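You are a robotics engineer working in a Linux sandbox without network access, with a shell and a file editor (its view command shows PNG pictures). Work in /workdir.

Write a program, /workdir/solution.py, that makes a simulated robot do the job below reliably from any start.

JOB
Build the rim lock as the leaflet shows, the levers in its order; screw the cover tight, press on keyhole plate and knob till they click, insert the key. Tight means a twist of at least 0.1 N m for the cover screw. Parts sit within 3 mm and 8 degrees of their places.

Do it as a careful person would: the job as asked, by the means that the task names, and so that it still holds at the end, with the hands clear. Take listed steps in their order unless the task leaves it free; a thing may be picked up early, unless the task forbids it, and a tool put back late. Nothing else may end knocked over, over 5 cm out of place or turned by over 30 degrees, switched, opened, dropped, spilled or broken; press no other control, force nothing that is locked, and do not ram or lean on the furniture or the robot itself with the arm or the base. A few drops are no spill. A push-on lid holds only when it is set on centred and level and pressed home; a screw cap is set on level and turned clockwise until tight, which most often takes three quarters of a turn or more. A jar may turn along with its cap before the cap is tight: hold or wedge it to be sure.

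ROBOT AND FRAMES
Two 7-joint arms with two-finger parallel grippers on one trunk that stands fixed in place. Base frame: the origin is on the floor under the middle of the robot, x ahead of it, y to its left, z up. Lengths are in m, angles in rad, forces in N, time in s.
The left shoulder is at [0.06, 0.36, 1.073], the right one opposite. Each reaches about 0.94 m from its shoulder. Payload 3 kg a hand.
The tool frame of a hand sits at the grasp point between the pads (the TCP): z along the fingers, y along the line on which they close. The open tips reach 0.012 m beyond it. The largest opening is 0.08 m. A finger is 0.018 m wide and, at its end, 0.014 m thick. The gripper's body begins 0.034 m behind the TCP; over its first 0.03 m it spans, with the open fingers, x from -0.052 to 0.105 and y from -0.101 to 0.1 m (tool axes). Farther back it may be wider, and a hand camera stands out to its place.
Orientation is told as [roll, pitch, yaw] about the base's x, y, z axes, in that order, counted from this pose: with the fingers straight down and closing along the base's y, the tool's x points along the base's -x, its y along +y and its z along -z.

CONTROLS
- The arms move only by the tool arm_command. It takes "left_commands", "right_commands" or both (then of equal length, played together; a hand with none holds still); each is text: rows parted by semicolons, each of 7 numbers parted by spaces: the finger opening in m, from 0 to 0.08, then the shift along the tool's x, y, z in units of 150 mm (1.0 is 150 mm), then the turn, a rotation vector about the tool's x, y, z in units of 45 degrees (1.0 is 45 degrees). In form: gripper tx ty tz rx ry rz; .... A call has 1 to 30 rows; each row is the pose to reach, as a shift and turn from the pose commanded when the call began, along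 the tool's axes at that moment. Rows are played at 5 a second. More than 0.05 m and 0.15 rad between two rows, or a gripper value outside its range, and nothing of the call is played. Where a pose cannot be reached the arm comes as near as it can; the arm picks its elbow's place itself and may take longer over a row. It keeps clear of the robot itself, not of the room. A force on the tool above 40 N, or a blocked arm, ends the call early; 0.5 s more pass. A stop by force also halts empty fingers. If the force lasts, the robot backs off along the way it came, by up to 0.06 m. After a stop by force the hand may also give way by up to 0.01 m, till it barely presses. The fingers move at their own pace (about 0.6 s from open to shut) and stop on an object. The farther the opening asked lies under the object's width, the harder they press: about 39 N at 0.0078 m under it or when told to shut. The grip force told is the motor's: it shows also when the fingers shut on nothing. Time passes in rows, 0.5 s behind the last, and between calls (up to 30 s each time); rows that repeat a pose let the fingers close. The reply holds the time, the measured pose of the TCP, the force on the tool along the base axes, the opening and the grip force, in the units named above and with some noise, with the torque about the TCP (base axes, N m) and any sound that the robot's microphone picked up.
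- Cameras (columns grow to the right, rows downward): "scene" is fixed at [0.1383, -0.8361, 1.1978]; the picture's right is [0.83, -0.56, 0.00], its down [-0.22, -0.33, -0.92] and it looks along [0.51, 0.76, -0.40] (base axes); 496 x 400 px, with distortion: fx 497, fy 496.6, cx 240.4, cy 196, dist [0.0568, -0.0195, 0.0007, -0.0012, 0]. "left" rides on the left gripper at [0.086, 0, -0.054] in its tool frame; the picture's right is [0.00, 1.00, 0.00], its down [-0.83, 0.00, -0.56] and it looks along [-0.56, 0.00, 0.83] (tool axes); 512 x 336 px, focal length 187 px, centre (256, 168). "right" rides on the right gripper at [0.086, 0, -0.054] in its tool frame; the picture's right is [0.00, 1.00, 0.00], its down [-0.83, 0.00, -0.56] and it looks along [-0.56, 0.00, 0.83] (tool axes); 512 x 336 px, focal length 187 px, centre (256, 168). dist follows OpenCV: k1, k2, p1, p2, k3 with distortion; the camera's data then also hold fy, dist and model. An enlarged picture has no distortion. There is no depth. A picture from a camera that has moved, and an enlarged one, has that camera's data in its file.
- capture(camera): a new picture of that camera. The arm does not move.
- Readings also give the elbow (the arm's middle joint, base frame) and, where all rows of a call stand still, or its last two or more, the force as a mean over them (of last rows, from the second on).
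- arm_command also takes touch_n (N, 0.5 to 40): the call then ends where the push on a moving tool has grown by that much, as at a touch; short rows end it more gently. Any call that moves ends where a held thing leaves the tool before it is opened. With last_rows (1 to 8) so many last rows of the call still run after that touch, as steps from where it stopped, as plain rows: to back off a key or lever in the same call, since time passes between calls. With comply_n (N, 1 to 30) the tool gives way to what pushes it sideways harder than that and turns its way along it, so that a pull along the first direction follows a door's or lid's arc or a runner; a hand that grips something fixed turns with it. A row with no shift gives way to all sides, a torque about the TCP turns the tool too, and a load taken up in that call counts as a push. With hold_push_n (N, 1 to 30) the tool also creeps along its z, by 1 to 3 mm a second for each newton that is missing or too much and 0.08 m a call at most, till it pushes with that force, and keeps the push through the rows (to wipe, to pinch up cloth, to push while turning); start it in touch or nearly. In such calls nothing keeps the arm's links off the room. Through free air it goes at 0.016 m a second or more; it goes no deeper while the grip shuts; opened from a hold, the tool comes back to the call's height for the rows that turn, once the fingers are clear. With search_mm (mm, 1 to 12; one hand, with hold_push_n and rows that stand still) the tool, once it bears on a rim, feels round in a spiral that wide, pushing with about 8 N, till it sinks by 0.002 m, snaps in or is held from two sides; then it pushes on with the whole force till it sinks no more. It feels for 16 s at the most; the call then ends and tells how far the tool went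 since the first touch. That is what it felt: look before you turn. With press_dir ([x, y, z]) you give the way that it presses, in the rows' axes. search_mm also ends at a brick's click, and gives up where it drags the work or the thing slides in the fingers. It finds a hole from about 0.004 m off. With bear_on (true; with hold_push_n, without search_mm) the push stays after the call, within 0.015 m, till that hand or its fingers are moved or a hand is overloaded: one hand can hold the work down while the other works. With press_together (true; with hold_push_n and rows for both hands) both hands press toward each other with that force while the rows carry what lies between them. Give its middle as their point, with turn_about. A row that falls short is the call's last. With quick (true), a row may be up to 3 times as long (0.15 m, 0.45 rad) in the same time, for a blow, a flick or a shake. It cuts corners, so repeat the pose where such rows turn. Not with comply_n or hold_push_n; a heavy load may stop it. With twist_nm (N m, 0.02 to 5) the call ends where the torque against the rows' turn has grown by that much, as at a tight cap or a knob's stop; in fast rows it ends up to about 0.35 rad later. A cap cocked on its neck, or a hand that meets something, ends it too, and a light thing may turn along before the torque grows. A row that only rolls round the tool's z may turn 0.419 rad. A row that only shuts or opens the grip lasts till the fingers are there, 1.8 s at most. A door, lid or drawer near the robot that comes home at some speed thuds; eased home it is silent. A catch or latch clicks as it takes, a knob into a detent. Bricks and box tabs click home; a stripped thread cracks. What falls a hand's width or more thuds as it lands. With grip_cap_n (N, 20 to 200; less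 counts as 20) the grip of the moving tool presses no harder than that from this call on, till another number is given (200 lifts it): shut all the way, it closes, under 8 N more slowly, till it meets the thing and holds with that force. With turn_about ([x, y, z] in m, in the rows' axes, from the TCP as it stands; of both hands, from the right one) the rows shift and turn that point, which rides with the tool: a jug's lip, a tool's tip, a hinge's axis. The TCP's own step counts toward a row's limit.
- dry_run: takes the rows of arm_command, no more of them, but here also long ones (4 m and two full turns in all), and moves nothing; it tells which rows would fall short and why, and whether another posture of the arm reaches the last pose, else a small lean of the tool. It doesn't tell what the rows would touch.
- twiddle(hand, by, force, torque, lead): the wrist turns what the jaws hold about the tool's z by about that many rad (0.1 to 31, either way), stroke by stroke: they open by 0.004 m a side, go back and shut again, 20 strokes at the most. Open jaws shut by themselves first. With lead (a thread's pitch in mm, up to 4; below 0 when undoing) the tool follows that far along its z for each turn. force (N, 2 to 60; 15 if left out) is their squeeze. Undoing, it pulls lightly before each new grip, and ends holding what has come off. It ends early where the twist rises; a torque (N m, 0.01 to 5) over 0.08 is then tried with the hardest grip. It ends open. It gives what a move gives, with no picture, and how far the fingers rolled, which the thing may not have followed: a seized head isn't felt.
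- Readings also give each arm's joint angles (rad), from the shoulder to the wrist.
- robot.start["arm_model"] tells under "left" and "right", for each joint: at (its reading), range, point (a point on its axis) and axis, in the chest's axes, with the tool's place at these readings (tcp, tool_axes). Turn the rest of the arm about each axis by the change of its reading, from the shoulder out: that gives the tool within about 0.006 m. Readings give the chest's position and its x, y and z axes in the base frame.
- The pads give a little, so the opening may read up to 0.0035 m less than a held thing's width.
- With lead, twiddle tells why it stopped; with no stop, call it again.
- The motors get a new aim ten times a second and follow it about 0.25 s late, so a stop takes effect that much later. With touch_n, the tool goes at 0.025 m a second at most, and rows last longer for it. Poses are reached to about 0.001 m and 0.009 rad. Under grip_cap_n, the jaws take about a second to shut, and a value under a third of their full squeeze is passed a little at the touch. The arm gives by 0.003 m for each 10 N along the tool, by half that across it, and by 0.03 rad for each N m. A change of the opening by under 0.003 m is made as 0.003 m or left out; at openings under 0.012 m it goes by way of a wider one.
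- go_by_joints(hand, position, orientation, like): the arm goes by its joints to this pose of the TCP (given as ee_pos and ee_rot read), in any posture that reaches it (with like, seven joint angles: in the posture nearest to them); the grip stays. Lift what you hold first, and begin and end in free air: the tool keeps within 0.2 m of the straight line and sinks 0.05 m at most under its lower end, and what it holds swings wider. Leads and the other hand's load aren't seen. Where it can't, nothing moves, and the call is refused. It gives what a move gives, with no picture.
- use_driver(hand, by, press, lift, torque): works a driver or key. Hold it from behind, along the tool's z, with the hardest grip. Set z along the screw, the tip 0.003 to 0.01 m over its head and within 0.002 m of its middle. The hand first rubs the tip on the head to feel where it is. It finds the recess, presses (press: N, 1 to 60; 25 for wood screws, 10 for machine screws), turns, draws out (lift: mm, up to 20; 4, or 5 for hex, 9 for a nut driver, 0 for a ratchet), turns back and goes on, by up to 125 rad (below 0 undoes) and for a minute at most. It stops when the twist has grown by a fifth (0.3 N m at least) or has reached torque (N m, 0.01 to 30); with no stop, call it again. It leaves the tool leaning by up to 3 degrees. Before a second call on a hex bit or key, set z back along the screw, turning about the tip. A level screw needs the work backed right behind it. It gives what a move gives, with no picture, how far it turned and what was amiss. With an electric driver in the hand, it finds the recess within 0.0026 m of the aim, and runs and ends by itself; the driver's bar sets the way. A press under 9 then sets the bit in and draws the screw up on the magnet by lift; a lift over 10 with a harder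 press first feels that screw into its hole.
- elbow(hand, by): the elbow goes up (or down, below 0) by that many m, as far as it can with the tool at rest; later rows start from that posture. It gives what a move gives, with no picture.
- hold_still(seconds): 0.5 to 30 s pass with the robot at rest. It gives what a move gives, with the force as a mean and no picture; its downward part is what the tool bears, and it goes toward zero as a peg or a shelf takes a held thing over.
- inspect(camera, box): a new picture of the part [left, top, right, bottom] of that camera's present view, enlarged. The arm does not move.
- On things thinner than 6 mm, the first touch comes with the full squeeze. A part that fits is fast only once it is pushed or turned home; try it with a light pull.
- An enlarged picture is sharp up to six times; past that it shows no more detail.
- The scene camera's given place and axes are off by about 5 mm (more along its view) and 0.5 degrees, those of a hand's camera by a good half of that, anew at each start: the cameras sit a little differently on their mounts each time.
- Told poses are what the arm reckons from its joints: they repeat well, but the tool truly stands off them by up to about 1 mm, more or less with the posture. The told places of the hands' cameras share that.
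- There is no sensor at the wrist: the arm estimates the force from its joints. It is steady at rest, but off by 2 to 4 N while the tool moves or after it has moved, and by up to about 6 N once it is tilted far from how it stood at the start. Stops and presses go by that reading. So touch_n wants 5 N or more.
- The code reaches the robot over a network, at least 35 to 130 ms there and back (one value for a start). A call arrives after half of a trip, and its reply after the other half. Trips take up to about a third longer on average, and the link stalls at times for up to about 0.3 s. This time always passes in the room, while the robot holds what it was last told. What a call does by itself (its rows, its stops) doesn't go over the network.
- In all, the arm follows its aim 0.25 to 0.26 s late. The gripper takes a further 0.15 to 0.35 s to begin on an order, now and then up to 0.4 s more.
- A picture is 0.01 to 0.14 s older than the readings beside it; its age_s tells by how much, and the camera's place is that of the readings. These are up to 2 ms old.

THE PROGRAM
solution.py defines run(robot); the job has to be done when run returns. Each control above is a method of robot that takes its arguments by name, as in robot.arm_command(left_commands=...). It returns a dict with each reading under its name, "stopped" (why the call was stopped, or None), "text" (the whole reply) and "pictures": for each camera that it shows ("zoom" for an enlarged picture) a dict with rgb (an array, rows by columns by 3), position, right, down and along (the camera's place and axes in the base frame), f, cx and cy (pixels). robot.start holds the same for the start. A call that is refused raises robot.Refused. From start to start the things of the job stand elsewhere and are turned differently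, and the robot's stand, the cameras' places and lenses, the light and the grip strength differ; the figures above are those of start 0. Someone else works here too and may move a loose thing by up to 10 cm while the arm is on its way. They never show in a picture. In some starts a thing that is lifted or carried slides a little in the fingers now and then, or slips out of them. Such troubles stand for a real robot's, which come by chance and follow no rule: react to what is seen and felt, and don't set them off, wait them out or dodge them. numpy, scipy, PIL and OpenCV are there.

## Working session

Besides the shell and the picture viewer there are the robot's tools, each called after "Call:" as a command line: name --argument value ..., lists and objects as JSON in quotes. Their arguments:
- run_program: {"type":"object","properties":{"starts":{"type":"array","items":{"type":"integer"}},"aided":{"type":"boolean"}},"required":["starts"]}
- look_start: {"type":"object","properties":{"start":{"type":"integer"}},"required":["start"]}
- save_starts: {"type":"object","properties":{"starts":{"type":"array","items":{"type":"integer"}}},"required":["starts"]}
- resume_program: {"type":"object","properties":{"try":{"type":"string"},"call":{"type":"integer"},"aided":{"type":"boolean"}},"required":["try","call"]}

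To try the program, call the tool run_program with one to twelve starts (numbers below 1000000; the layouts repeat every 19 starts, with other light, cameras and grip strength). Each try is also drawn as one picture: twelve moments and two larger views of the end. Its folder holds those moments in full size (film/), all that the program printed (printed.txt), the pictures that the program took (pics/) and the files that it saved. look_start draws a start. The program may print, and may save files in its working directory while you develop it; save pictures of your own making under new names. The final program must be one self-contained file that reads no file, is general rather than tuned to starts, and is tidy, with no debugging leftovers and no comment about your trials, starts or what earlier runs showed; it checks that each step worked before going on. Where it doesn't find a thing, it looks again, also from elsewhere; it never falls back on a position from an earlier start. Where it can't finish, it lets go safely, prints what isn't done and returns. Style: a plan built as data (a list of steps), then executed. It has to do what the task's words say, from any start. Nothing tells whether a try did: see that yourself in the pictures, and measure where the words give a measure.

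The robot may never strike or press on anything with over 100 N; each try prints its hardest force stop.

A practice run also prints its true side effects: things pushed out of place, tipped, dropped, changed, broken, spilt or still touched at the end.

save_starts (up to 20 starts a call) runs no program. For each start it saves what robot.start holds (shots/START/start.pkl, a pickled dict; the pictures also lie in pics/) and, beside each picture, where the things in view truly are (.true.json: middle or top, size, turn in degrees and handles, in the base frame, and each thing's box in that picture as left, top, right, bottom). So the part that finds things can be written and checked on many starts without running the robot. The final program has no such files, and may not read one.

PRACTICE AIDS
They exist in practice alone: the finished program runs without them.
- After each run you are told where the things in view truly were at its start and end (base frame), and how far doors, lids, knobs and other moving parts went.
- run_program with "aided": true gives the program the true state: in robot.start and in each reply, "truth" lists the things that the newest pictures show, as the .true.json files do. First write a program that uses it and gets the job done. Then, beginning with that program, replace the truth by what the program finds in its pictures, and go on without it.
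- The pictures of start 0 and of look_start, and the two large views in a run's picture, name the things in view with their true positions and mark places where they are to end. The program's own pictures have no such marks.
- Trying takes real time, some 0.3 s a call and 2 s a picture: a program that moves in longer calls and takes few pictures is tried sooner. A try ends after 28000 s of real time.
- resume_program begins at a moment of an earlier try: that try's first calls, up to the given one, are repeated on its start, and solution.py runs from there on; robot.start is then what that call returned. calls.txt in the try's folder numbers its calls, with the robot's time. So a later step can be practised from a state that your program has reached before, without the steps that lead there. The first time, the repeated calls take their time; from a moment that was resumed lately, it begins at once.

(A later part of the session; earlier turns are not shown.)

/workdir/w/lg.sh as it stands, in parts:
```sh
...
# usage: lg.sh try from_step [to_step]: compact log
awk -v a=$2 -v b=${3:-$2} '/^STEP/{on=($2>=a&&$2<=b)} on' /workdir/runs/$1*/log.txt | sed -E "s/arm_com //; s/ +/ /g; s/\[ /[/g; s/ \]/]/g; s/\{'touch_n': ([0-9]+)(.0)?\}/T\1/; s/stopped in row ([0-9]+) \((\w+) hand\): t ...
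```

```bash
cd /workdir; cat src/c_vision.py
```

```text
from a_geometry import *

# ----------------------------------------------------------------------------
# Finding a shape's pose from the edges in pictures
# ----------------------------------------------------------------------------


class Picture:
    """One picture with its camera's pose; `blockers` lists the (shape, pose) pairs in the way."""

    DIRECTIONS = 12
    FAINT = 0.04

    def __init__(self, data, correction=np.eye(4)):
        self.rgb, self.focal = data["rgb"], float(data["f"])
        self.centre = np.array([data["cx"], data["cy"]], np.float32) - 0.5
        axes = Rotation.from_matrix(np.c_[data["right"], data["down"], data["along"]])
        self.told = pose(1000 * np.asarray(data["position"]), axes.as_matrix())
        self.camera = self.told @ correction
        self.blockers = []
        image = cv2.GaussianBlur(np.sqrt(self.rgb.astype(np.float32) + 6), (0, 0), 0.9)
        self.gx = cv2.Sobel(image, cv2.CV_32F, 1, 0, scale=1 / 8)
        self.gy = cv2.Sobel(image, cv2.CV_32F, 0, 1, scale=1 / 8)
        self._distances = None

    def pixels(self, local):
        return self.centre + local[..., :2] * (self.focal / np.maximum(local[..., 2:], 1))

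    def project(self, points):
        return self.pixels(apply(inverse(self.camera), points))

    def inside(self, pixels, border=2):
        size = np.array(self.rgb.shape[1::-1])
        return ((pixels >= border) & (pixels <= size - 1 - border)).all(-1)

    def on_plane(self, pixels, z):
        """Where the rays through these pixels meet the level plane at height z."""
        rays = np.c_[(np.atleast_2d(pixels) - self.centre) / self.focal,
                     np.ones(len(np.atleast_2d(pixels)))] @ self.camera[:3, :3].T
        return self.camera[:3, 3] + rays * ((z - self.camera[2, 3]) / rays[:, 2:])

    def unblocked(self, points, margin=0.5):
        free = self.inside(self.project(points))
        for shape, place in self.blockers:
            back = inverse(place)
            free[free] = ~shape.hides(apply(back, points[free]),
                                      apply(back, self.camera[:3, 3]), margin)
        return free

    def edges_of(self, shape, place):
        """The shape's edge points that show here, and their normals in the picture."""
        shown = shape.seen_from(apply(inverse(place), self.camera[:3, 3]))
        shown = shown[self.unblocked(apply(place, shape.points[shown]))]
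        points = shape.points[shown]
        along = (self.project(apply(place, points + 0.05 * shape.tangents[shown]))
                 - self.project(apply(place, points)))
        length = np.linalg.norm(along, axis=1)
        keep = length > 0.3 * np.max(length, initial=0)
        return points[keep], unit(along[keep]) @ np.array([[0.0, 1.0], [-1.0, 0.0]])

    def nearest_edges(self, pixels, normals, reach):
        """Offset along each normal to the best edge within reach (px), and its strength."""
        steps = np.arange(-int(reach) - 2, int(reach) + 3)
        where = (pixels[:, None] + steps[None, :, None] * normals[:, None]).astype(np.float32)
        gx, gy = (cv2.remap(g, where[..., 0], where[..., 1], cv2.INTER_LINEAR)
                  for g in (self.gx, self.gy))
        nx, ny = normals[:, 0, None, None], normals[:, 1, None, None]
        across = np.linalg.norm(gx * nx + gy * ny, axis=2)
        along = np.linalg.norm(gx * ny - gy * nx, axis=2)[:, 1:-1]
        before, here, after = across[:, :-2], across[:, 1:-1], across[:, 2:]
        peak = (here > before) & (here >= after) & (here > self.FAINT) & (along < 0.6 * here)
        offset = steps[1:-1] + 0.5 * (before - after) / np.minimum(before - 2 * here + after, -1e-6)
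        strength = np.where(peak, here / (here + 0.15), 0)
        best = (strength * np.exp(-2 * (offset / (reach + 1)) ** 2)).argmax(1)
        rows = np.arange(len(pixels))
        return offset[rows, best], strength[rows, best]

    def edge_distances(self):
        """For each direction, a map of the distance (px) to the nearest edge of that direction."""
        if self._distances is None:
            xx, yy, xy = ((a * b).sum(2) for a, b in
                          ((self.gx, self.gx), (self.gy, self.gy), (self.gx, self.gy)))
            angle = 0.5 * np.arctan2(2 * xy, xx - yy)
            size = np.sqrt(0.5 * (xx + yy + np.hypot(xx - yy, 2 * xy)))
            floor = max(0.09, 3.5 * float(np.median(size)))
            dx, dy = ((400 * size * f(angle)).astype(np.int16) for f in (np.cos, np.sin))
            edges = cv2.Canny(dx, dy, 400 * floor, 640 * floor, L2gradient=True) > 0
            maps = []
            for k in range(self.DIRECTIONS):
                fits = edges & (np.abs(wrap(np.degrees(angle) - 180 * k / self.DIRECTIONS, 180)) < 16)
                maps.append(cv2.distanceTransform((~fits).astype(np.uint8), cv2.DIST_L2, 3))
            self._distances = np.minimum(maps, 1000)
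        return self._distances


def resampled(source, target, size):
    """A picture as another lens at the same place would show it, and which pixels it covers."""
    scale = target["f"] / source["f"]
    offset = [target[key] - scale * source[key] + (scale - 1) / 2 for key in ("cx", "cy")]
    mapping = np.c_[scale * np.eye(2), offset]
    rgb = source["rgb"].astype(np.float32)
    covered = cv2.warpAffine(np.ones(rgb.shape[:2], np.uint8), mapping, size, flags=cv2.INTER_NEAREST)
    return cv2.warpAffine(rgb, mapping, size, borderMode=cv2.BORDER_REPLICATE), covered > 0


def grid(*spans):
    """All shifts on a grid; each span is (reach, step) for one axis."""
    axes = [np.arange(-(reach // step), reach // step + 1) * step for reach, step in spans]
    shifts = np.stack(np.meshgrid(*axes, indexing="ij"), -1).reshape(-1, len(spans))
    return np.pad(shifts, ((0, 0), (0, 3 - len(spans))))


def edge_support(picture, shape, place, shifts, slack):
    """For each shift of the place: how many of the shape's edge points meet an edge, and of how many."""
    points, normals = picture.edges_of(shape, place)
    total = len(points)
    if not total:
        return np.zeros(len(shifts)), 0
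    maps = picture.edge_distances()
    local = apply(inverse(picture.camera) @ place, points).astype(np.float32)
    moves = (shifts @ picture.camera[:3, :3]).astype(np.float32)
    which = np.round(np.arctan2(normals[:, 1], normals[:, 0]) / np.pi * len(maps)).astype(int) % len(maps)
    spread = max(1.0, slack * picture.focal / np.median(local[:, 2]))
    support, kept = np.zeros(len(shifts)), np.arange(len(shifts))
    for count in (24, 160):
        some = np.unique(np.linspace(0, total - 1, count).astype(int))
        pixels = np.rint(picture.pixels(local[some] + moves[kept, None])).astype(np.int32)
        u = np.clip(pixels[..., 0], 0, maps.shape[2] - 1)
        v = np.clip(pixels[..., 1], 0, maps.shape[1] - 1)
        near = 1 / (1 + (maps[which[some], v, u] / spread) ** 2) ** 2
        mean = np.where((u == pixels[..., 0]) & (v == pixels[..., 1]), near, 0.15).mean(1)
        support[kept] = mean * (0.8 if count == 24 else 1)
        kept = kept[np.argsort(-mean)[:150 + len(shifts) // 30]]
    return support * total, total


def best_guesses(pictures, shape, places, shifts, slack, count=4):
    """Tries every shift (base axes) of every place; gives the best poses that differ."""
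    scores = np.zeros((len(places), len(shifts)), np.float32)
    for row, place in enumerate(places):
        support, totals = zip(*(edge_support(picture, shape, place, shifts, slack) for picture in pictures))
        scores[row] = sum(support) / (sum(totals) + 10)
    guesses = []
    probe = shape.corners[:: 1 + len(shape.corners) // 20]
    for index in np.argsort(-scores, axis=None)[:100 * count]:
        row, column = np.unravel_index(index, scores.shape)
        guess = pose(shifts[column]) @ places[row]
        if all(np.abs(apply(guess, probe) - apply(other, probe)).max() > 2.5 * slack
               for other in guesses):
            guesses.append(guess)
        if len(guesses) == count:
            break
    return guesses


class Fit:
    """A fitted pose; `share` is the part of the expected edges that was found."""

    def __init__(self, place, share, count):
        self.pose, self.share, self.count = place, share, count
        self.score = share * count / (count + 20)


def refine(pictures, shape, guess, doubt, reaches=(2.0, 1.2, 0.8, 0.5, 0.35, 0.3),
           prior=None, frame=np.eye(4)):
    """Pulls the shape onto the edges.

    `doubt` gives the spread (mm, degrees) round the prior pose, along and about the axes of
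    `frame`, which is given in the shape's frame.
    """
    anchor = (guess if prior is None else prior) @ frame
    stiffness = 1 / np.r_[doubt[:3], np.radians(doubt[3:])] ** 2
    place, back = guess @ frame, inverse(frame)
    share, count = 0.0, 0
    for reach in reaches:
        slopes, misses, weights, limits = [], [], [], []
        for picture in pictures:
            points, normals = picture.edges_of(shape, place @ back)
            if not len(points):
                continue
            points = apply(back, points)
            view = inverse(picture.camera) @ place
            local = apply(view, points)
            scale = picture.focal / local[:, 2]
            offset, strength = picture.nearest_edges(picture.pixels(local), normals,
                                                     max(1.0, reach * np.median(scale)))
            pull = np.c_[normals, -(normals * local[:, :2]).sum(1) / local[:, 2]] @ view[:3, :3]
            slopes.append(np.c_[pull, np.cross(points, pull)])
            misses.append(offset / scale)
            weights.append(strength / (0.2 ** 2 + (1.0 / scale) ** 2))
            limits.append(np.maximum(reach, 1.5 / scale))
        if not slopes:
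            return Fit(guess, 0.0, 0)
        slope, miss, weight, limit = map(np.concatenate, (slopes, misses, weights, limits))
        weight *= min(1, 60 / max(np.count_nonzero(weight), 1))
        drift, step = to_vector(inverse(anchor) @ place), np.zeros(6)
        for _ in range(5):
            trust = weight / (1 + ((miss - slope @ step) / (0.4 * limit)) ** 2) ** 2
            step = np.linalg.solve(slope.T @ (slope * trust[:, None]) + np.diag(stiffness),
                                   slope.T @ (trust * miss) - stiffness * drift)
        place = place @ from_vector(step)
        found = (weight > 0) & (np.abs(miss - slope @ step) < 0.7 * limit)
        share, count = found.mean(), int(found.sum())
    return Fit(place @ back, share, count)


def best_fit(pictures, shape, guesses, doubt, favour=0.0, **options):
    """The best of the fits from these guesses; another has to beat the first one's score by `favour`."""
    fits = [refine(pictures, shape, guess, doubt, **options) for guess in guesses]
    return max(fits, key=lambda fit: fit.score + favour * (fit is fits[0]))


def search(picture, kind, area, heights, rests=(np.eye(4),), count=6):
    """Fits of a kind of thing anywhere in an area (x0, x1, y0, y1), the best first."""
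    shape = kind.shape
    slack = float(np.clip(shape.radius / 14, 1.5, 6))
    step = np.degrees(2 * slack / shape.radius)
    cells = np.maximum(np.round(np.diff(area)[::2] / max(170, 2.5 * shape.radius)), 1).astype(int)
    reach = np.diff(area)[::2] / cells / 2
    shifts = grid((reach[0] + slack, 1.5 * slack), (reach[1] + slack, 1.5 * slack))
    places = []
    for rest in rests:
        period = kind.period if tilt_of(rest) % 180 < 1 else 360
        yaws = np.linspace(0, period, int(period / step) + 1, endpoint=False)
        centred = shift(*-apply(rest, shape.middle)[:2]) @ rest
        places += [flat(area[0] + (2 * i + 1) * reach[0], area[2] + (2 * j + 1) * reach[1], z, yaw) @ centred
                   for i in range(cells[0]) for j in range(cells[1]) for z in heights for yaw in yaws]
    reaches = (2 * slack, 1.5 * slack, slack, 1.2, 0.8, 0.6)
    fits = [refine([picture], shape, guess, [10, 10, 0.5, 0.2, 0.2, 10], reaches, frame=level_frame(guess))
            for guess in best_guesses([picture], shape, places, shifts, slack, count)]
    return sorted(fits, key=lambda fit: -fit.score)


def level_frame(place):
    """The base's axes, told in the frame of a thing at this pose."""
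    return pose(rotation=place[:3, :3].T)
```

```bash
cd /workdir; for s in 24 25 29 33 34 35; do echo == $s; grep -E "twiddle|stopped=|screw_gap|STEP 1[6-9]|STEP 20" runs/031_start$s/log.txt | sed -E "s/.*twiddle.*p=(\[[^]]*\]) w=([0-9.]+).*rolled: ([0-9.-]+) \| strokes: ([0-9]+)(.*)/T \1 w\2 roll \3 st \4 \5/; s/ \['t'.*\] \[/ M=[/; s/ +fit[0-9]+ screw_gap screw p=/  gap /; s/yaw.*share/sh/; s/d0=.*//; s/real.*//" | paste -sd' ' | sed 's/ T \[/\nT [/g; s/STEP/\nSTEP/g' | cut -c1-330 | awk 'NR<=12 || /STEP/ || !/stopped= None/' | head -24; done
```

```text
== 24

STEP 16 fit the first screw  
STEP 17 tighten the first screw 
T [ 720.9 -151.2  781. ] w16.7 roll 2.251 st 3  | stopped: the twist at the wrist rose to the torque asked for    stopped= the twist at the wrist rose to the torque asked for ['stopped', 'text', 't', 'chest position', 'chest axes', 'fingers rolled', 'strokes', 'truth', 'pictures'] [0.12, 0.11, 0.03]   gap [ 720.23 -151.64  763.4
T [ 720.3 -151.3  781.3] w17.7 roll 11.03 st 9     stopped= None ['stopped', 'text', 't', 'chest position', 'chest axes', 'fingers rolled', 'strokes', 'truth', 'pictures'] [0.15, 0.19, -0.03]   gap [ 720.33 -151.89  761.52] sh 0.80 n 183 
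T [ 720.4 -151.5  781.1] w18.0 roll 15.01 st 7     stopped= None ['stopped', 'text', 't', 'chest position', 'chest axes', 'fingers rolled', 'strokes', 'truth', 'pictures'] [0.17, 0.13, -0.08]   gap [ 719.51 -151.44  759.23] sh 0.74 n 165 
T [ 719.4 -151.3  782. ] w16.7 roll 9.146 st 7  | stopped: it turns too hard, or the strokes slip, at about 0.19 N m    stopped= it turns too hard, or the strokes slip, at about 0.19 N m ['stopped', 'text', 't', 'chest position', 'chest axes', 'fingers rolled', 'strokes', 'truth', 'pictures'] [0.08, 0.27, 0.01]   gap [ 719.74 -1
STEP 18 fit the second screw  
STEP 19 tighten the second screw 
T [728.4 -37.9 781.2] w16.7 roll 1.658 st 3  | stopped: the twist at the wrist rose to the torque asked for    stopped= the twist at the wrist rose to the torque asked for ['stopped', 'text', 't', 'chest position', 'chest axes', 'fingers rolled', 'strokes', 'truth', 'pictures'] [0.25, 0.2, -0.07]   gap [728.27 -38.63 763.14] sh 
T [728.2 -38.1 781.2] w17.0 roll 18.151 st 7     stopped= None ['stopped', 'text', 't', 'chest position', 'chest axes', 'fingers rolled', 'strokes', 'truth', 'pictures'] [0.04, 0.14, -0.11]   gap [727.61 -38.47 760.61] sh 0.81 n 182 
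T [728.  -37.9 781.2] w17.7 roll 18.151 st 7     stopped= None ['stopped', 'text', 't', 'chest position', 'chest axes', 'fingers rolled', 'strokes', 'truth', 'pictures'] [0.3, 0.18, -0.03]   gap [727.45 -38.24 757.89] sh 0.79 n 139 
T [723.1 -38.2 782.3] w17.0 roll 3.334 st 5  | stopped: the twist at the wrist rose to the torque asked for    stopped= the twist at the wrist rose to the torque asked for ['stopped', 'text', 't', 'chest position', 'chest axes', 'fingers rolled', 'strokes', 'truth', 'pictures'] [0.08, 0.04, -0.11]   gap [722.96 -38.08 758.03] sh
STEP 20 fit the spindle  
STEP 21 fit the keyhole plate  
STEP 22 press the keyhole plate till it clicks  
STEP 23 fit the rose  
STEP 24 fit the key  
STEP 25 fit the knob  
STEP 26 press the knob till it clicks  END 18:37:41 {'arm_command': 2561, 'inspect': 339, 'capture': 5, 'twiddle': 9277}
== 25

STEP 16 fit the first screw  
STEP 17 tighten the first screw 
T [ 706.3 -123.5  780.6] w10.3 roll 1.484 st 2     stopped= the force on the tool passed its limit at 40 N (the readings are from after the stop); the commanded pose is now the measured one ['stopped', 'text', 't', 'chest position', 'chest axes', 'stops so far', 'fingers rolled', 'strokes', 'truth', 'pictures'] [0.19, 0.23, 0.2]
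T [ 705.  -122.7  781.4] w17.8 roll 11.886 st 8     stopped= None ['stopped', 'text', 't', 'chest position', 'chest axes', 'stops so far', 'fingers rolled', 'strokes', 'truth', 'pictures'] [0.35, 0.14, 0.1]   gap [ 706.53 -122.27  760.46] sh 0.70 n 159 
T [ 705.5 -123.8  780.6] w17.5 roll 11.065 st 9     stopped= None ['stopped', 'text', 't', 'chest position', 'chest axes', 'stops so far', 'fingers rolled', 'strokes', 'truth', 'pictures'] [0.27, -0.04, 0.14]   gap [ 705.9  -123.01  758.34] sh 0.63 n 140 
T [ 705.1 -123.9  781.7] w17.8 roll 10.158 st 7  | stopped: it turns too hard, or the strokes slip, at about 0.19 N m    stopped= it turns too hard, or the strokes slip, at about 0.19 N m ['stopped', 'text', 't', 'chest position', 'chest axes', 'stops so far', 'fingers rolled', 'strokes', 'truth', 'pictures'] [0.26, -0.04, 0.23]
T [ 705.5 -124.4  781.7] w17.3 roll 18.326 st 7     stopped= None ['stopped', 'text', 't', 'chest position', 'chest axes', 'stops so far', 'fingers rolled', 'strokes', 'truth', 'pictures'] [0.22, 0.02, 0.11]   gap [ 706.3  -123.39  756.8 ] sh 0.65 n 113 
T [ 706.2 -124.7  781.7] w17.3 roll 18.326 st 7     stopped= None ['stopped', 'text', 't', 'chest position', 'chest axes', 'stops so far', 'fingers rolled', 'strokes', 'truth', 'pictures'] [0.1, 0.07, 0.27]   gap [ 707.02 -123.51  756.82] sh 0.72 n 123 
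T [ 706.3 -126.4  782. ] w17.3 roll 18.326 st 7     stopped= None ['stopped', 'text', 't', 'chest position', 'chest axes', 'stops so far', 'fingers rolled', 'strokes', 'truth', 'pictures'] [0.09, 0.14, 0.22]   gap [ 707.18 -123.85  757.1 ] sh 0.74 n 129 
T [ 706.1 -124.3  782. ] w17.3 roll 18.326 st 7     stopped= None ['stopped', 'text', 't', 'chest position', 'chest axes', 'stops so far', 'fingers rolled', 'strokes', 'truth', 'pictures'] [0.17, -0.04, 0.18]   gap [ 707.72 -124.25  756.92] sh 0.72 n 128 
T [ 708.  -126.4  781.4] w17.3 roll 18.326 st 7     stopped= None ['stopped', 'text', 't', 'chest position', 'chest axes', 'stops so far', 'fingers rolled', 'strokes', 'truth', 'pictures'] [0.26, 0.13, 0.08]   gap [ 708.4  -124.87  757.04] sh 0.67 n 119 
T [ 708.5 -126.2  781.2] w16.3 roll 1.309 st 4  | stopped: the twist at the wrist rose to the torque asked for    stopped= the twist at the wrist rose to the torque asked for ['stopped', 'text', 't', 'chest position', 'chest axes', 'stops so far', 'fingers rolled', 'strokes', 'truth', 'pictures'] [0.24, 0.19, 0.18]   gap [ 708.3
STEP 18 fit the second screw  
STEP 19 tighten the second screw 
T [726.8 -12.1 781.7] w17.0 roll 2.967 st 5  | stopped: it turns too hard, or the strokes slip, at about 0.17 N m    stopped= it turns too hard, or the strokes slip, at about 0.17 N m ['stopped', 'text', 't', 'chest position', 'chest axes', 'stops so far', 'fingers rolled', 'strokes', 'truth', 'pictures'] [0.07, 0.05, 0.23]   ga
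STEP 20 fit the spindle  
STEP 21 fit the keyhole plate  
STEP 22 press the keyhole plate till it clicks  
STEP 23 fit the rose  
STEP 24 fit the key  
STEP 25 fit the knob  
STEP 26 press the knob till it clicks  END 17:29:34 {'arm_command': 2372, 'inspect': 367, 'capture': 19, 'twiddle': 4820}
== 29

STEP 16 fit the first screw  
STEP 17 tighten the first screw 
T [ 741.2 -145.4  781.1] w16.9 roll 18.326 st 8     stopped= None ['stopped', 'text', 't', 'chest position', 'chest axes', 'stops so far', 'fingers rolled', 'strokes', 'truth', 'pictures'] [-0.3, 0.08, -0.02]   gap [ 740.24 -145.05  761.38] sh 0.65 n 146 
T [ 741.  -144.5  781. ] w17.7 roll 18.326 st 7     stopped= None ['stopped', 'text', 't', 'chest position', 'chest axes', 'stops so far', 'fingers rolled', 'strokes', 'truth', 'pictures'] [-0.23, 0.17, -0.14]   gap [ 740.04 -144.6   758.83] sh 0.65 n 132 
T [ 740.4 -144.9  782. ] w17.0 roll 5.027 st 10  | stopped: the twist at the wrist rose to the torque asked for    stopped= the twist at the wrist rose to the torque asked for ['stopped', 'text', 't', 'chest position', 'chest axes', 'stops so far', 'fingers rolled', 'strokes', 'truth', 'pictures'] [-0.19, 0.19, -0.17]   gap [ 73
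STEP 18 fit the second screw  
STEP 19 tighten the second screw 
T [736.9 -31.4 781.2] w16.9 roll 15.184 st 8     stopped= None ['stopped', 'text', 't', 'chest position', 'chest axes', 'stops so far', 'fingers rolled', 'strokes', 'truth', 'pictures'] [-0.32, 0.12, -0.08]   gap [736.07 -31.04 761.47] sh 0.68 n 152 
T [735.7 -30.8 781.2] w17.8 roll 18.326 st 7     stopped= None ['stopped', 'text', 't', 'chest position', 'chest axes', 'stops so far', 'fingers rolled', 'strokes', 'truth', 'pictures'] [-0.15, 0.24, -0.12]   gap [734.64 -31.25 758.57] sh 0.62 n 136 
T [735.7 -31.4 782. ] w17.0 roll 9.687 st 9     stopped= None ['stopped', 'text', 't', 'chest position', 'chest axes', 'stops so far', 'fingers rolled', 'strokes', 'truth', 'pictures'] [-0.38, -0.02, -0.01]   gap [735.22 -31.31 757.94] sh 0.69 n 120 
T [735.8 -31.2 782.4] w17.3 roll 18.326 st 7     stopped= None ['stopped', 'text', 't', 'chest position', 'chest axes', 'stops so far', 'fingers rolled', 'strokes', 'truth', 'pictures'] [-0.2, 0.21, -0.18]   gap [734.8  -30.88 758.49] sh 0.73 n 127 
T [735.1 -31.1 782.3] w16.8 roll 3.77 st 5  | stopped: it turns too hard, or the strokes slip, at about 0.18 N m    stopped= it turns too hard, or the strokes slip, at about 0.18 N m ['stopped', 'text', 't', 'chest position', 'chest axes', 'stops so far', 'fingers rolled', 'strokes', 'truth', 'pictures'] [-0.59, 0.18, 0.09]   ga
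STEP 20 fit the spindle  
STEP 21 fit the keyhole plate  
STEP 22 press the keyhole plate till it clicks  
STEP 23 fit the rose  
STEP 24 fit the key  
STEP 25 fit the knob  
STEP 26 press the knob till it clicks  END 16:51:35 {'arm_command': 2303, 'inspect': 343, 'capture': 22, 'twiddle': 3096}
== 33

STEP 16 fit the first screw  
STEP 17 tighten the first screw 
T [ 728.2 -132.   784.1] w0.0 roll 6.493 st 5  | stopped: the grip shut on nothing    stopped= the grip shut on nothing ['stopped', 'text', 't', 'chest position', 'chest axes', 'fingers rolled', 'strokes', 'truth', 'pictures'] [0.07, -0.09, -0.04]
T [ 705.3 -132.4  781.3] w17.5 roll 18.326 st 7     stopped= None ['stopped', 'text', 't', 'chest position', 'chest axes', 'fingers rolled', 'strokes', 'truth', 'pictures'] [-0.09, 0.11, 0.05]   gap [ 706.34 -132.29  759.49] sh 0.78 n 177 
T [ 703.5 -131.9  781.3] w17.5 roll 14.172 st 7     stopped= None ['stopped', 'text', 't', 'chest position', 'chest axes', 'fingers rolled', 'strokes', 'truth', 'pictures'] [0.06, 0.17, -0.09]   gap [ 703.84 -131.09  757.66] sh 0.72 n 127 
T [ 702.6 -130.3  782.3] w17.0 roll 18.326 st 7     stopped= None ['stopped', 'text', 't', 'chest position', 'chest axes', 'fingers rolled', 'strokes', 'truth', 'pictures'] [-0.13, 0.06, 0.07]   gap [ 704.09 -130.42  757.55] sh 0.67 n 122 
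T [ 702.1 -131.6  783. ] w17.3 roll 18.326 st 7     stopped= None ['stopped', 'text', 't', 'chest position', 'chest axes', 'fingers rolled', 'strokes', 'truth', 'pictures'] [-0.12, 0.16, 0.11]   gap [ 703.2  -129.95  757.67] sh 0.69 n 125 
T [ 701.1 -130.8  782.6] w17.3 roll 18.326 st 7     stopped= None ['stopped', 'text', 't', 'chest position', 'chest axes', 'fingers rolled', 'strokes', 'truth', 'pictures'] [-0.06, -0.24, 0.07]   gap [ 702.6  -129.64  757.54] sh 0.69 n 126 
T [ 700.4 -131.6  782.6] w17.3 roll 18.5 st 7     stopped= None ['stopped', 'text', 't', 'chest position', 'chest axes', 'fingers rolled', 'strokes', 'truth', 'pictures'] [0.1, 0.09, -0.07]   gap [ 702.22 -129.38  757.59] sh 0.65 n 121 
T [ 699.9 -129.8  782.7] w17.3 roll 18.5 st 7     stopped= None ['stopped', 'text', 't', 'chest position', 'chest axes', 'fingers rolled', 'strokes', 'truth', 'pictures'] [-0.13, 0.03, 0.0]   gap [ 702.11 -129.51  757.48] sh 0.74 n 137 
T [ 699.8 -130.9  782.7] w17.3 roll 18.5 st 7     stopped= None ['stopped', 'text', 't', 'chest position', 'chest axes', 'fingers rolled', 'strokes', 'truth', 'pictures'] [0.11, 0.2, 0.2]   gap [ 701.21 -128.94  757.74] sh 0.69 n 129 
T [ 693.6 -124.8  781.7] w16.7 roll 3.037 st 5  | stopped: the twist at the wrist rose to the torque asked for    stopped= the twist at the wrist rose to the torque asked for ['stopped', 'text', 't', 'chest position', 'chest axes', 'fingers rolled', 'strokes', 'truth', 'pictures'] [-0.36, -0.1, 0.03]   gap [ 693.71 -125.65  757.
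STEP 18 fit the second screw  
STEP 19 tighten the second screw 
T [710.9 -11.5 781. ] w17.3 roll 9.093 st 7  | stopped: it turns too hard, or the strokes slip, at about 0.15 N m    stopped= it turns too hard, or the strokes slip, at about 0.15 N m ['stopped', 'text', 't', 'chest position', 'chest axes', 'fingers rolled', 'strokes', 'truth', 'pictures'] [-0.02, 0.1, -0.14]   gap [710.33 -12.1
STEP 20 fit the spindle  
STEP 21 fit the keyhole plate  
STEP 22 press the keyhole plate till it clicks  
STEP 23 fit the rose  END 18:18:10 {'arm_command': 2140, 'inspect': 337, 'capture': 20, 'twiddle': 8484}
== 34

STEP 16 fit the first screw  
STEP 17 tighten the first screw 
T [ 701.5 -113.   782.3] w17.0 roll 15.359 st 8     stopped= None ['stopped', 'text', 't', 'chest position', 'chest axes', 'stops so far', 'fingers rolled', 'strokes', 'truth', 'pictures'] [-0.09, -0.19, 0.02]   gap [ 702.66 -114.06  761.68] sh 0.78 n 178 
T [ 701.3 -113.3  781.4] w17.4 roll 13.439 st 9     stopped= None ['stopped', 'text', 't', 'chest position', 'chest axes', 'stops so far', 'fingers rolled', 'strokes', 'truth', 'pictures'] [0.1, -0.33, -0.14]   gap [ 701.51 -113.25  759.27] sh 0.68 n 157 
T [ 700.6 -113.6  782.8] w17.4 roll 15.359 st 8     stopped= None ['stopped', 'text', 't', 'chest position', 'chest axes', 'stops so far', 'fingers rolled', 'strokes', 'truth', 'pictures'] [0.02, -0.14, -0.14]   gap [ 702.09 -114.09  757.86] sh 0.79 n 141 
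T [ 701.4 -114.7  783.2] w17.4 roll 18.5 st 7     stopped= None ['stopped', 'text', 't', 'chest position', 'chest axes', 'stops so far', 'fingers rolled', 'strokes', 'truth', 'pictures'] [0.0, -0.4, -0.07]   gap [ 702.42 -114.56  758.02] sh 0.78 n 136 
T [ 701.3 -114.8  782.5] w17.4 roll 18.5 st 7     stopped= None ['stopped', 'text', 't', 'chest position', 'chest axes', 'stops so far', 'fingers rolled', 'strokes', 'truth', 'pictures'] [0.01, -0.21, -0.29]   gap [ 702.67 -114.92  757.85] sh 0.77 n 137 
T [ 701.8 -114.9  783.1] w17.0 roll 18.5 st 7     stopped= None ['stopped', 'text', 't', 'chest position', 'chest axes', 'stops so far', 'fingers rolled', 'strokes', 'truth', 'pictures'] [-0.16, -0.08, -0.09]   gap [ 703.36 -115.12  758.12] sh 0.75 n 134 
T [ 701.8 -114.9  782.5] w17.0 roll 18.5 st 7     stopped= None ['stopped', 'text', 't', 'chest position', 'chest axes', 'stops so far', 'fingers rolled', 'strokes', 'truth', 'pictures'] [-0.13, -0.1, -0.08]   gap [ 703.07 -115.27  758.02] sh 0.77 n 137 
T [ 702.6 -115.5  782.5] w17.0 roll 18.5 st 7     stopped= None ['stopped', 'text', 't', 'chest position', 'chest axes', 'stops so far', 'fingers rolled', 'strokes', 'truth', 'pictures'] [-0.05, -0.22, -0.04]   gap [ 702.9  -115.19  758.06] sh 0.77 n 137 
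T [ 702.6 -115.9  782.6] w17.0 roll 18.5 st 7     stopped= None ['stopped', 'text', 't', 'chest position', 'chest axes', 'stops so far', 'fingers rolled', 'strokes', 'truth', 'pictures'] [-0.16, -0.3, -0.12]   gap [ 703.17 -115.18  758.16] sh 0.74 n 135 
T [ 702.4 -115.2  783.1] w17.0 roll 6.283 st 8  | stopped: it turns too hard, or the strokes slip, at about 0.17 N m    stopped= it turns too hard, or the strokes slip, at about 0.17 N m ['stopped', 'text', 't', 'chest position', 'chest axes', 'stops so far', 'fingers rolled', 'strokes', 'truth', 'pictures'] [0.06, -0.2, -0.13] 
STEP 18 fit the second screw  
STEP 19 tighten the second screw 
T [733.6  -5.6 782.9] w17.0 roll 16.266 st 9  | stopped: it turns too hard, or the strokes slip, at about 0.17 N m    stopped= it turns too hard, or the strokes slip, at about 0.17 N m ['stopped', 'text', 't', 'chest position', 'chest axes', 'stops so far', 'fingers rolled', 'strokes', 'truth', 'pictures'] [0.23, -0.32, 0.07]   
STEP 20 fit the spindle  
STEP 21 fit the keyhole plate  
STEP 22 press the keyhole plate till it clicks  
STEP 23 fit the rose  
STEP 24 fit the key  
STEP 25 fit the knob  
STEP 26 press the knob till it clicks  END 18:22:01 {'arm_command': 2642, 'inspect': 329, 'capture': 7, 'twiddle': 8266}
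== 35

STEP 16 fit the first screw  
STEP 17 tighten the first screw 
T [ 701.7 -130.1  781.7] w17.8 roll 17.488 st 8     stopped= None ['stopped', 'text', 't', 'chest position', 'chest axes', 'fingers rolled', 'strokes', 'truth', 'pictures'] [-0.1, -0.11, -0.19]   gap [ 701.75 -130.45  761.16] sh 0.71 n 158 
T [ 702.1 -130.7  781.5] w17.8 roll 18.326 st 7     stopped= None ['stopped', 'text', 't', 'chest position', 'chest axes', 'fingers rolled', 'strokes', 'truth', 'pictures'] [-0.34, -0.19, -0.03]   gap [ 701.75 -131.6   758.19] sh 0.73 n 128 
T [ 702.4 -131.3  782.7] w17.3 roll 18.326 st 7     stopped= None ['stopped', 'text', 't', 'chest position', 'chest axes', 'fingers rolled', 'strokes', 'truth', 'pictures'] [-0.13, -0.03, -0.12]   gap [ 701.9  -131.84  757.74] sh 0.75 n 129 
T [ 702.2 -131.7  783.4] w16.5 roll 12.217 st 7     stopped= None ['stopped', 'text', 't', 'chest position', 'chest axes', 'fingers rolled', 'strokes', 'truth', 'pictures'] [-0.32, -0.13, -0.24]   gap [ 702.25 -132.54  757.76] sh 0.70 n 128 
T [ 702.8 -131.3  782.8] w17.0 roll 14.591 st 7     stopped= None ['stopped', 'text', 't', 'chest position', 'chest axes', 'fingers rolled', 'strokes', 'truth', 'pictures'] [-0.16, -0.29, -0.16]   gap [ 702.67 -131.36  757.69] sh 0.83 n 148 
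T [ 702.5 -132.6  783. ] w17.3 roll 18.5 st 7     stopped= None ['stopped', 'text', 't', 'chest position', 'chest axes', 'fingers rolled', 'strokes', 'truth', 'pictures'] [-0.18, -0.09, -0.09]   gap [ 702.24 -133.19  757.71] sh 0.71 n 130 
T [ 703.4 -132.3  783.2] w17.3 roll 18.5 st 7     stopped= None ['stopped', 'text', 't', 'chest position', 'chest axes', 'fingers rolled', 'strokes', 'truth', 'pictures'] [-0.22, -0.02, -0.08]   gap [ 702.96 -133.76  757.79] sh 0.71 n 129 
T [ 703.4 -132.8  782.8] w17.3 roll 18.5 st 7     stopped= None ['stopped', 'text', 't', 'chest position', 'chest axes', 'fingers rolled', 'strokes', 'truth', 'pictures'] [-0.31, -0.07, -0.09]   gap [ 703.08 -134.11  757.6 ] sh 0.74 n 135 
T [ 704.7 -133.7  783.7] w17.3 roll 18.5 st 7     stopped= None ['stopped', 'text', 't', 'chest position', 'chest axes', 'fingers rolled', 'strokes', 'truth', 'pictures'] [-0.16, 0.05, -0.08]   gap [ 704.39 -134.81  757.59] sh 0.70 n 128 
STEP 18 fit the second screw  
STEP 19 tighten the second screw 
T [684.  -32.7 782.6] w17.0 roll 1.169 st 4  | stopped: it turns too hard, or the strokes slip, at about 0.18 N m    stopped= it turns too hard, or the strokes slip, at about 0.18 N m ['stopped', 'text', 't', 'chest position', 'chest axes', 'fingers rolled', 'strokes', 'truth', 'pictures'] [-0.21, -0.07, -0.3]   gap [684.57 -33.
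STEP 20 fit the spindle  
STEP 21 fit the keyhole plate  
STEP 22 press the keyhole plate till it clicks  
STEP 23 fit the rose  
STEP 24 fit the key  
STEP 25 fit the knob  
STEP 26 press the knob till it clicks  END 20:02:23 {'arm_command': 3151, 'inspect': 471, 'capture': 18, 'twiddle': 13571}
```

```bash
cd /workdir; ls runs/031_start35 | grep -v -E "^(fit|state)"; ls runs/031_start35* -d; grep -n -i "screw" runs/031_start24/*.txt | grep -v log.txt | head
```

```text
calls.txt
film
film.png
log.txt
pics
printed.txt
solution.py
runs/031_start35
runs/031_start24/printed.txt:4:tighten the second screw: the second screw did not get tight
runs/031_start24/printed.txt:5:tighten the second screw: the second screw did not get tight
runs/031_start24/printed.txt:6:tighten the second screw: the second screw did not get tight
```

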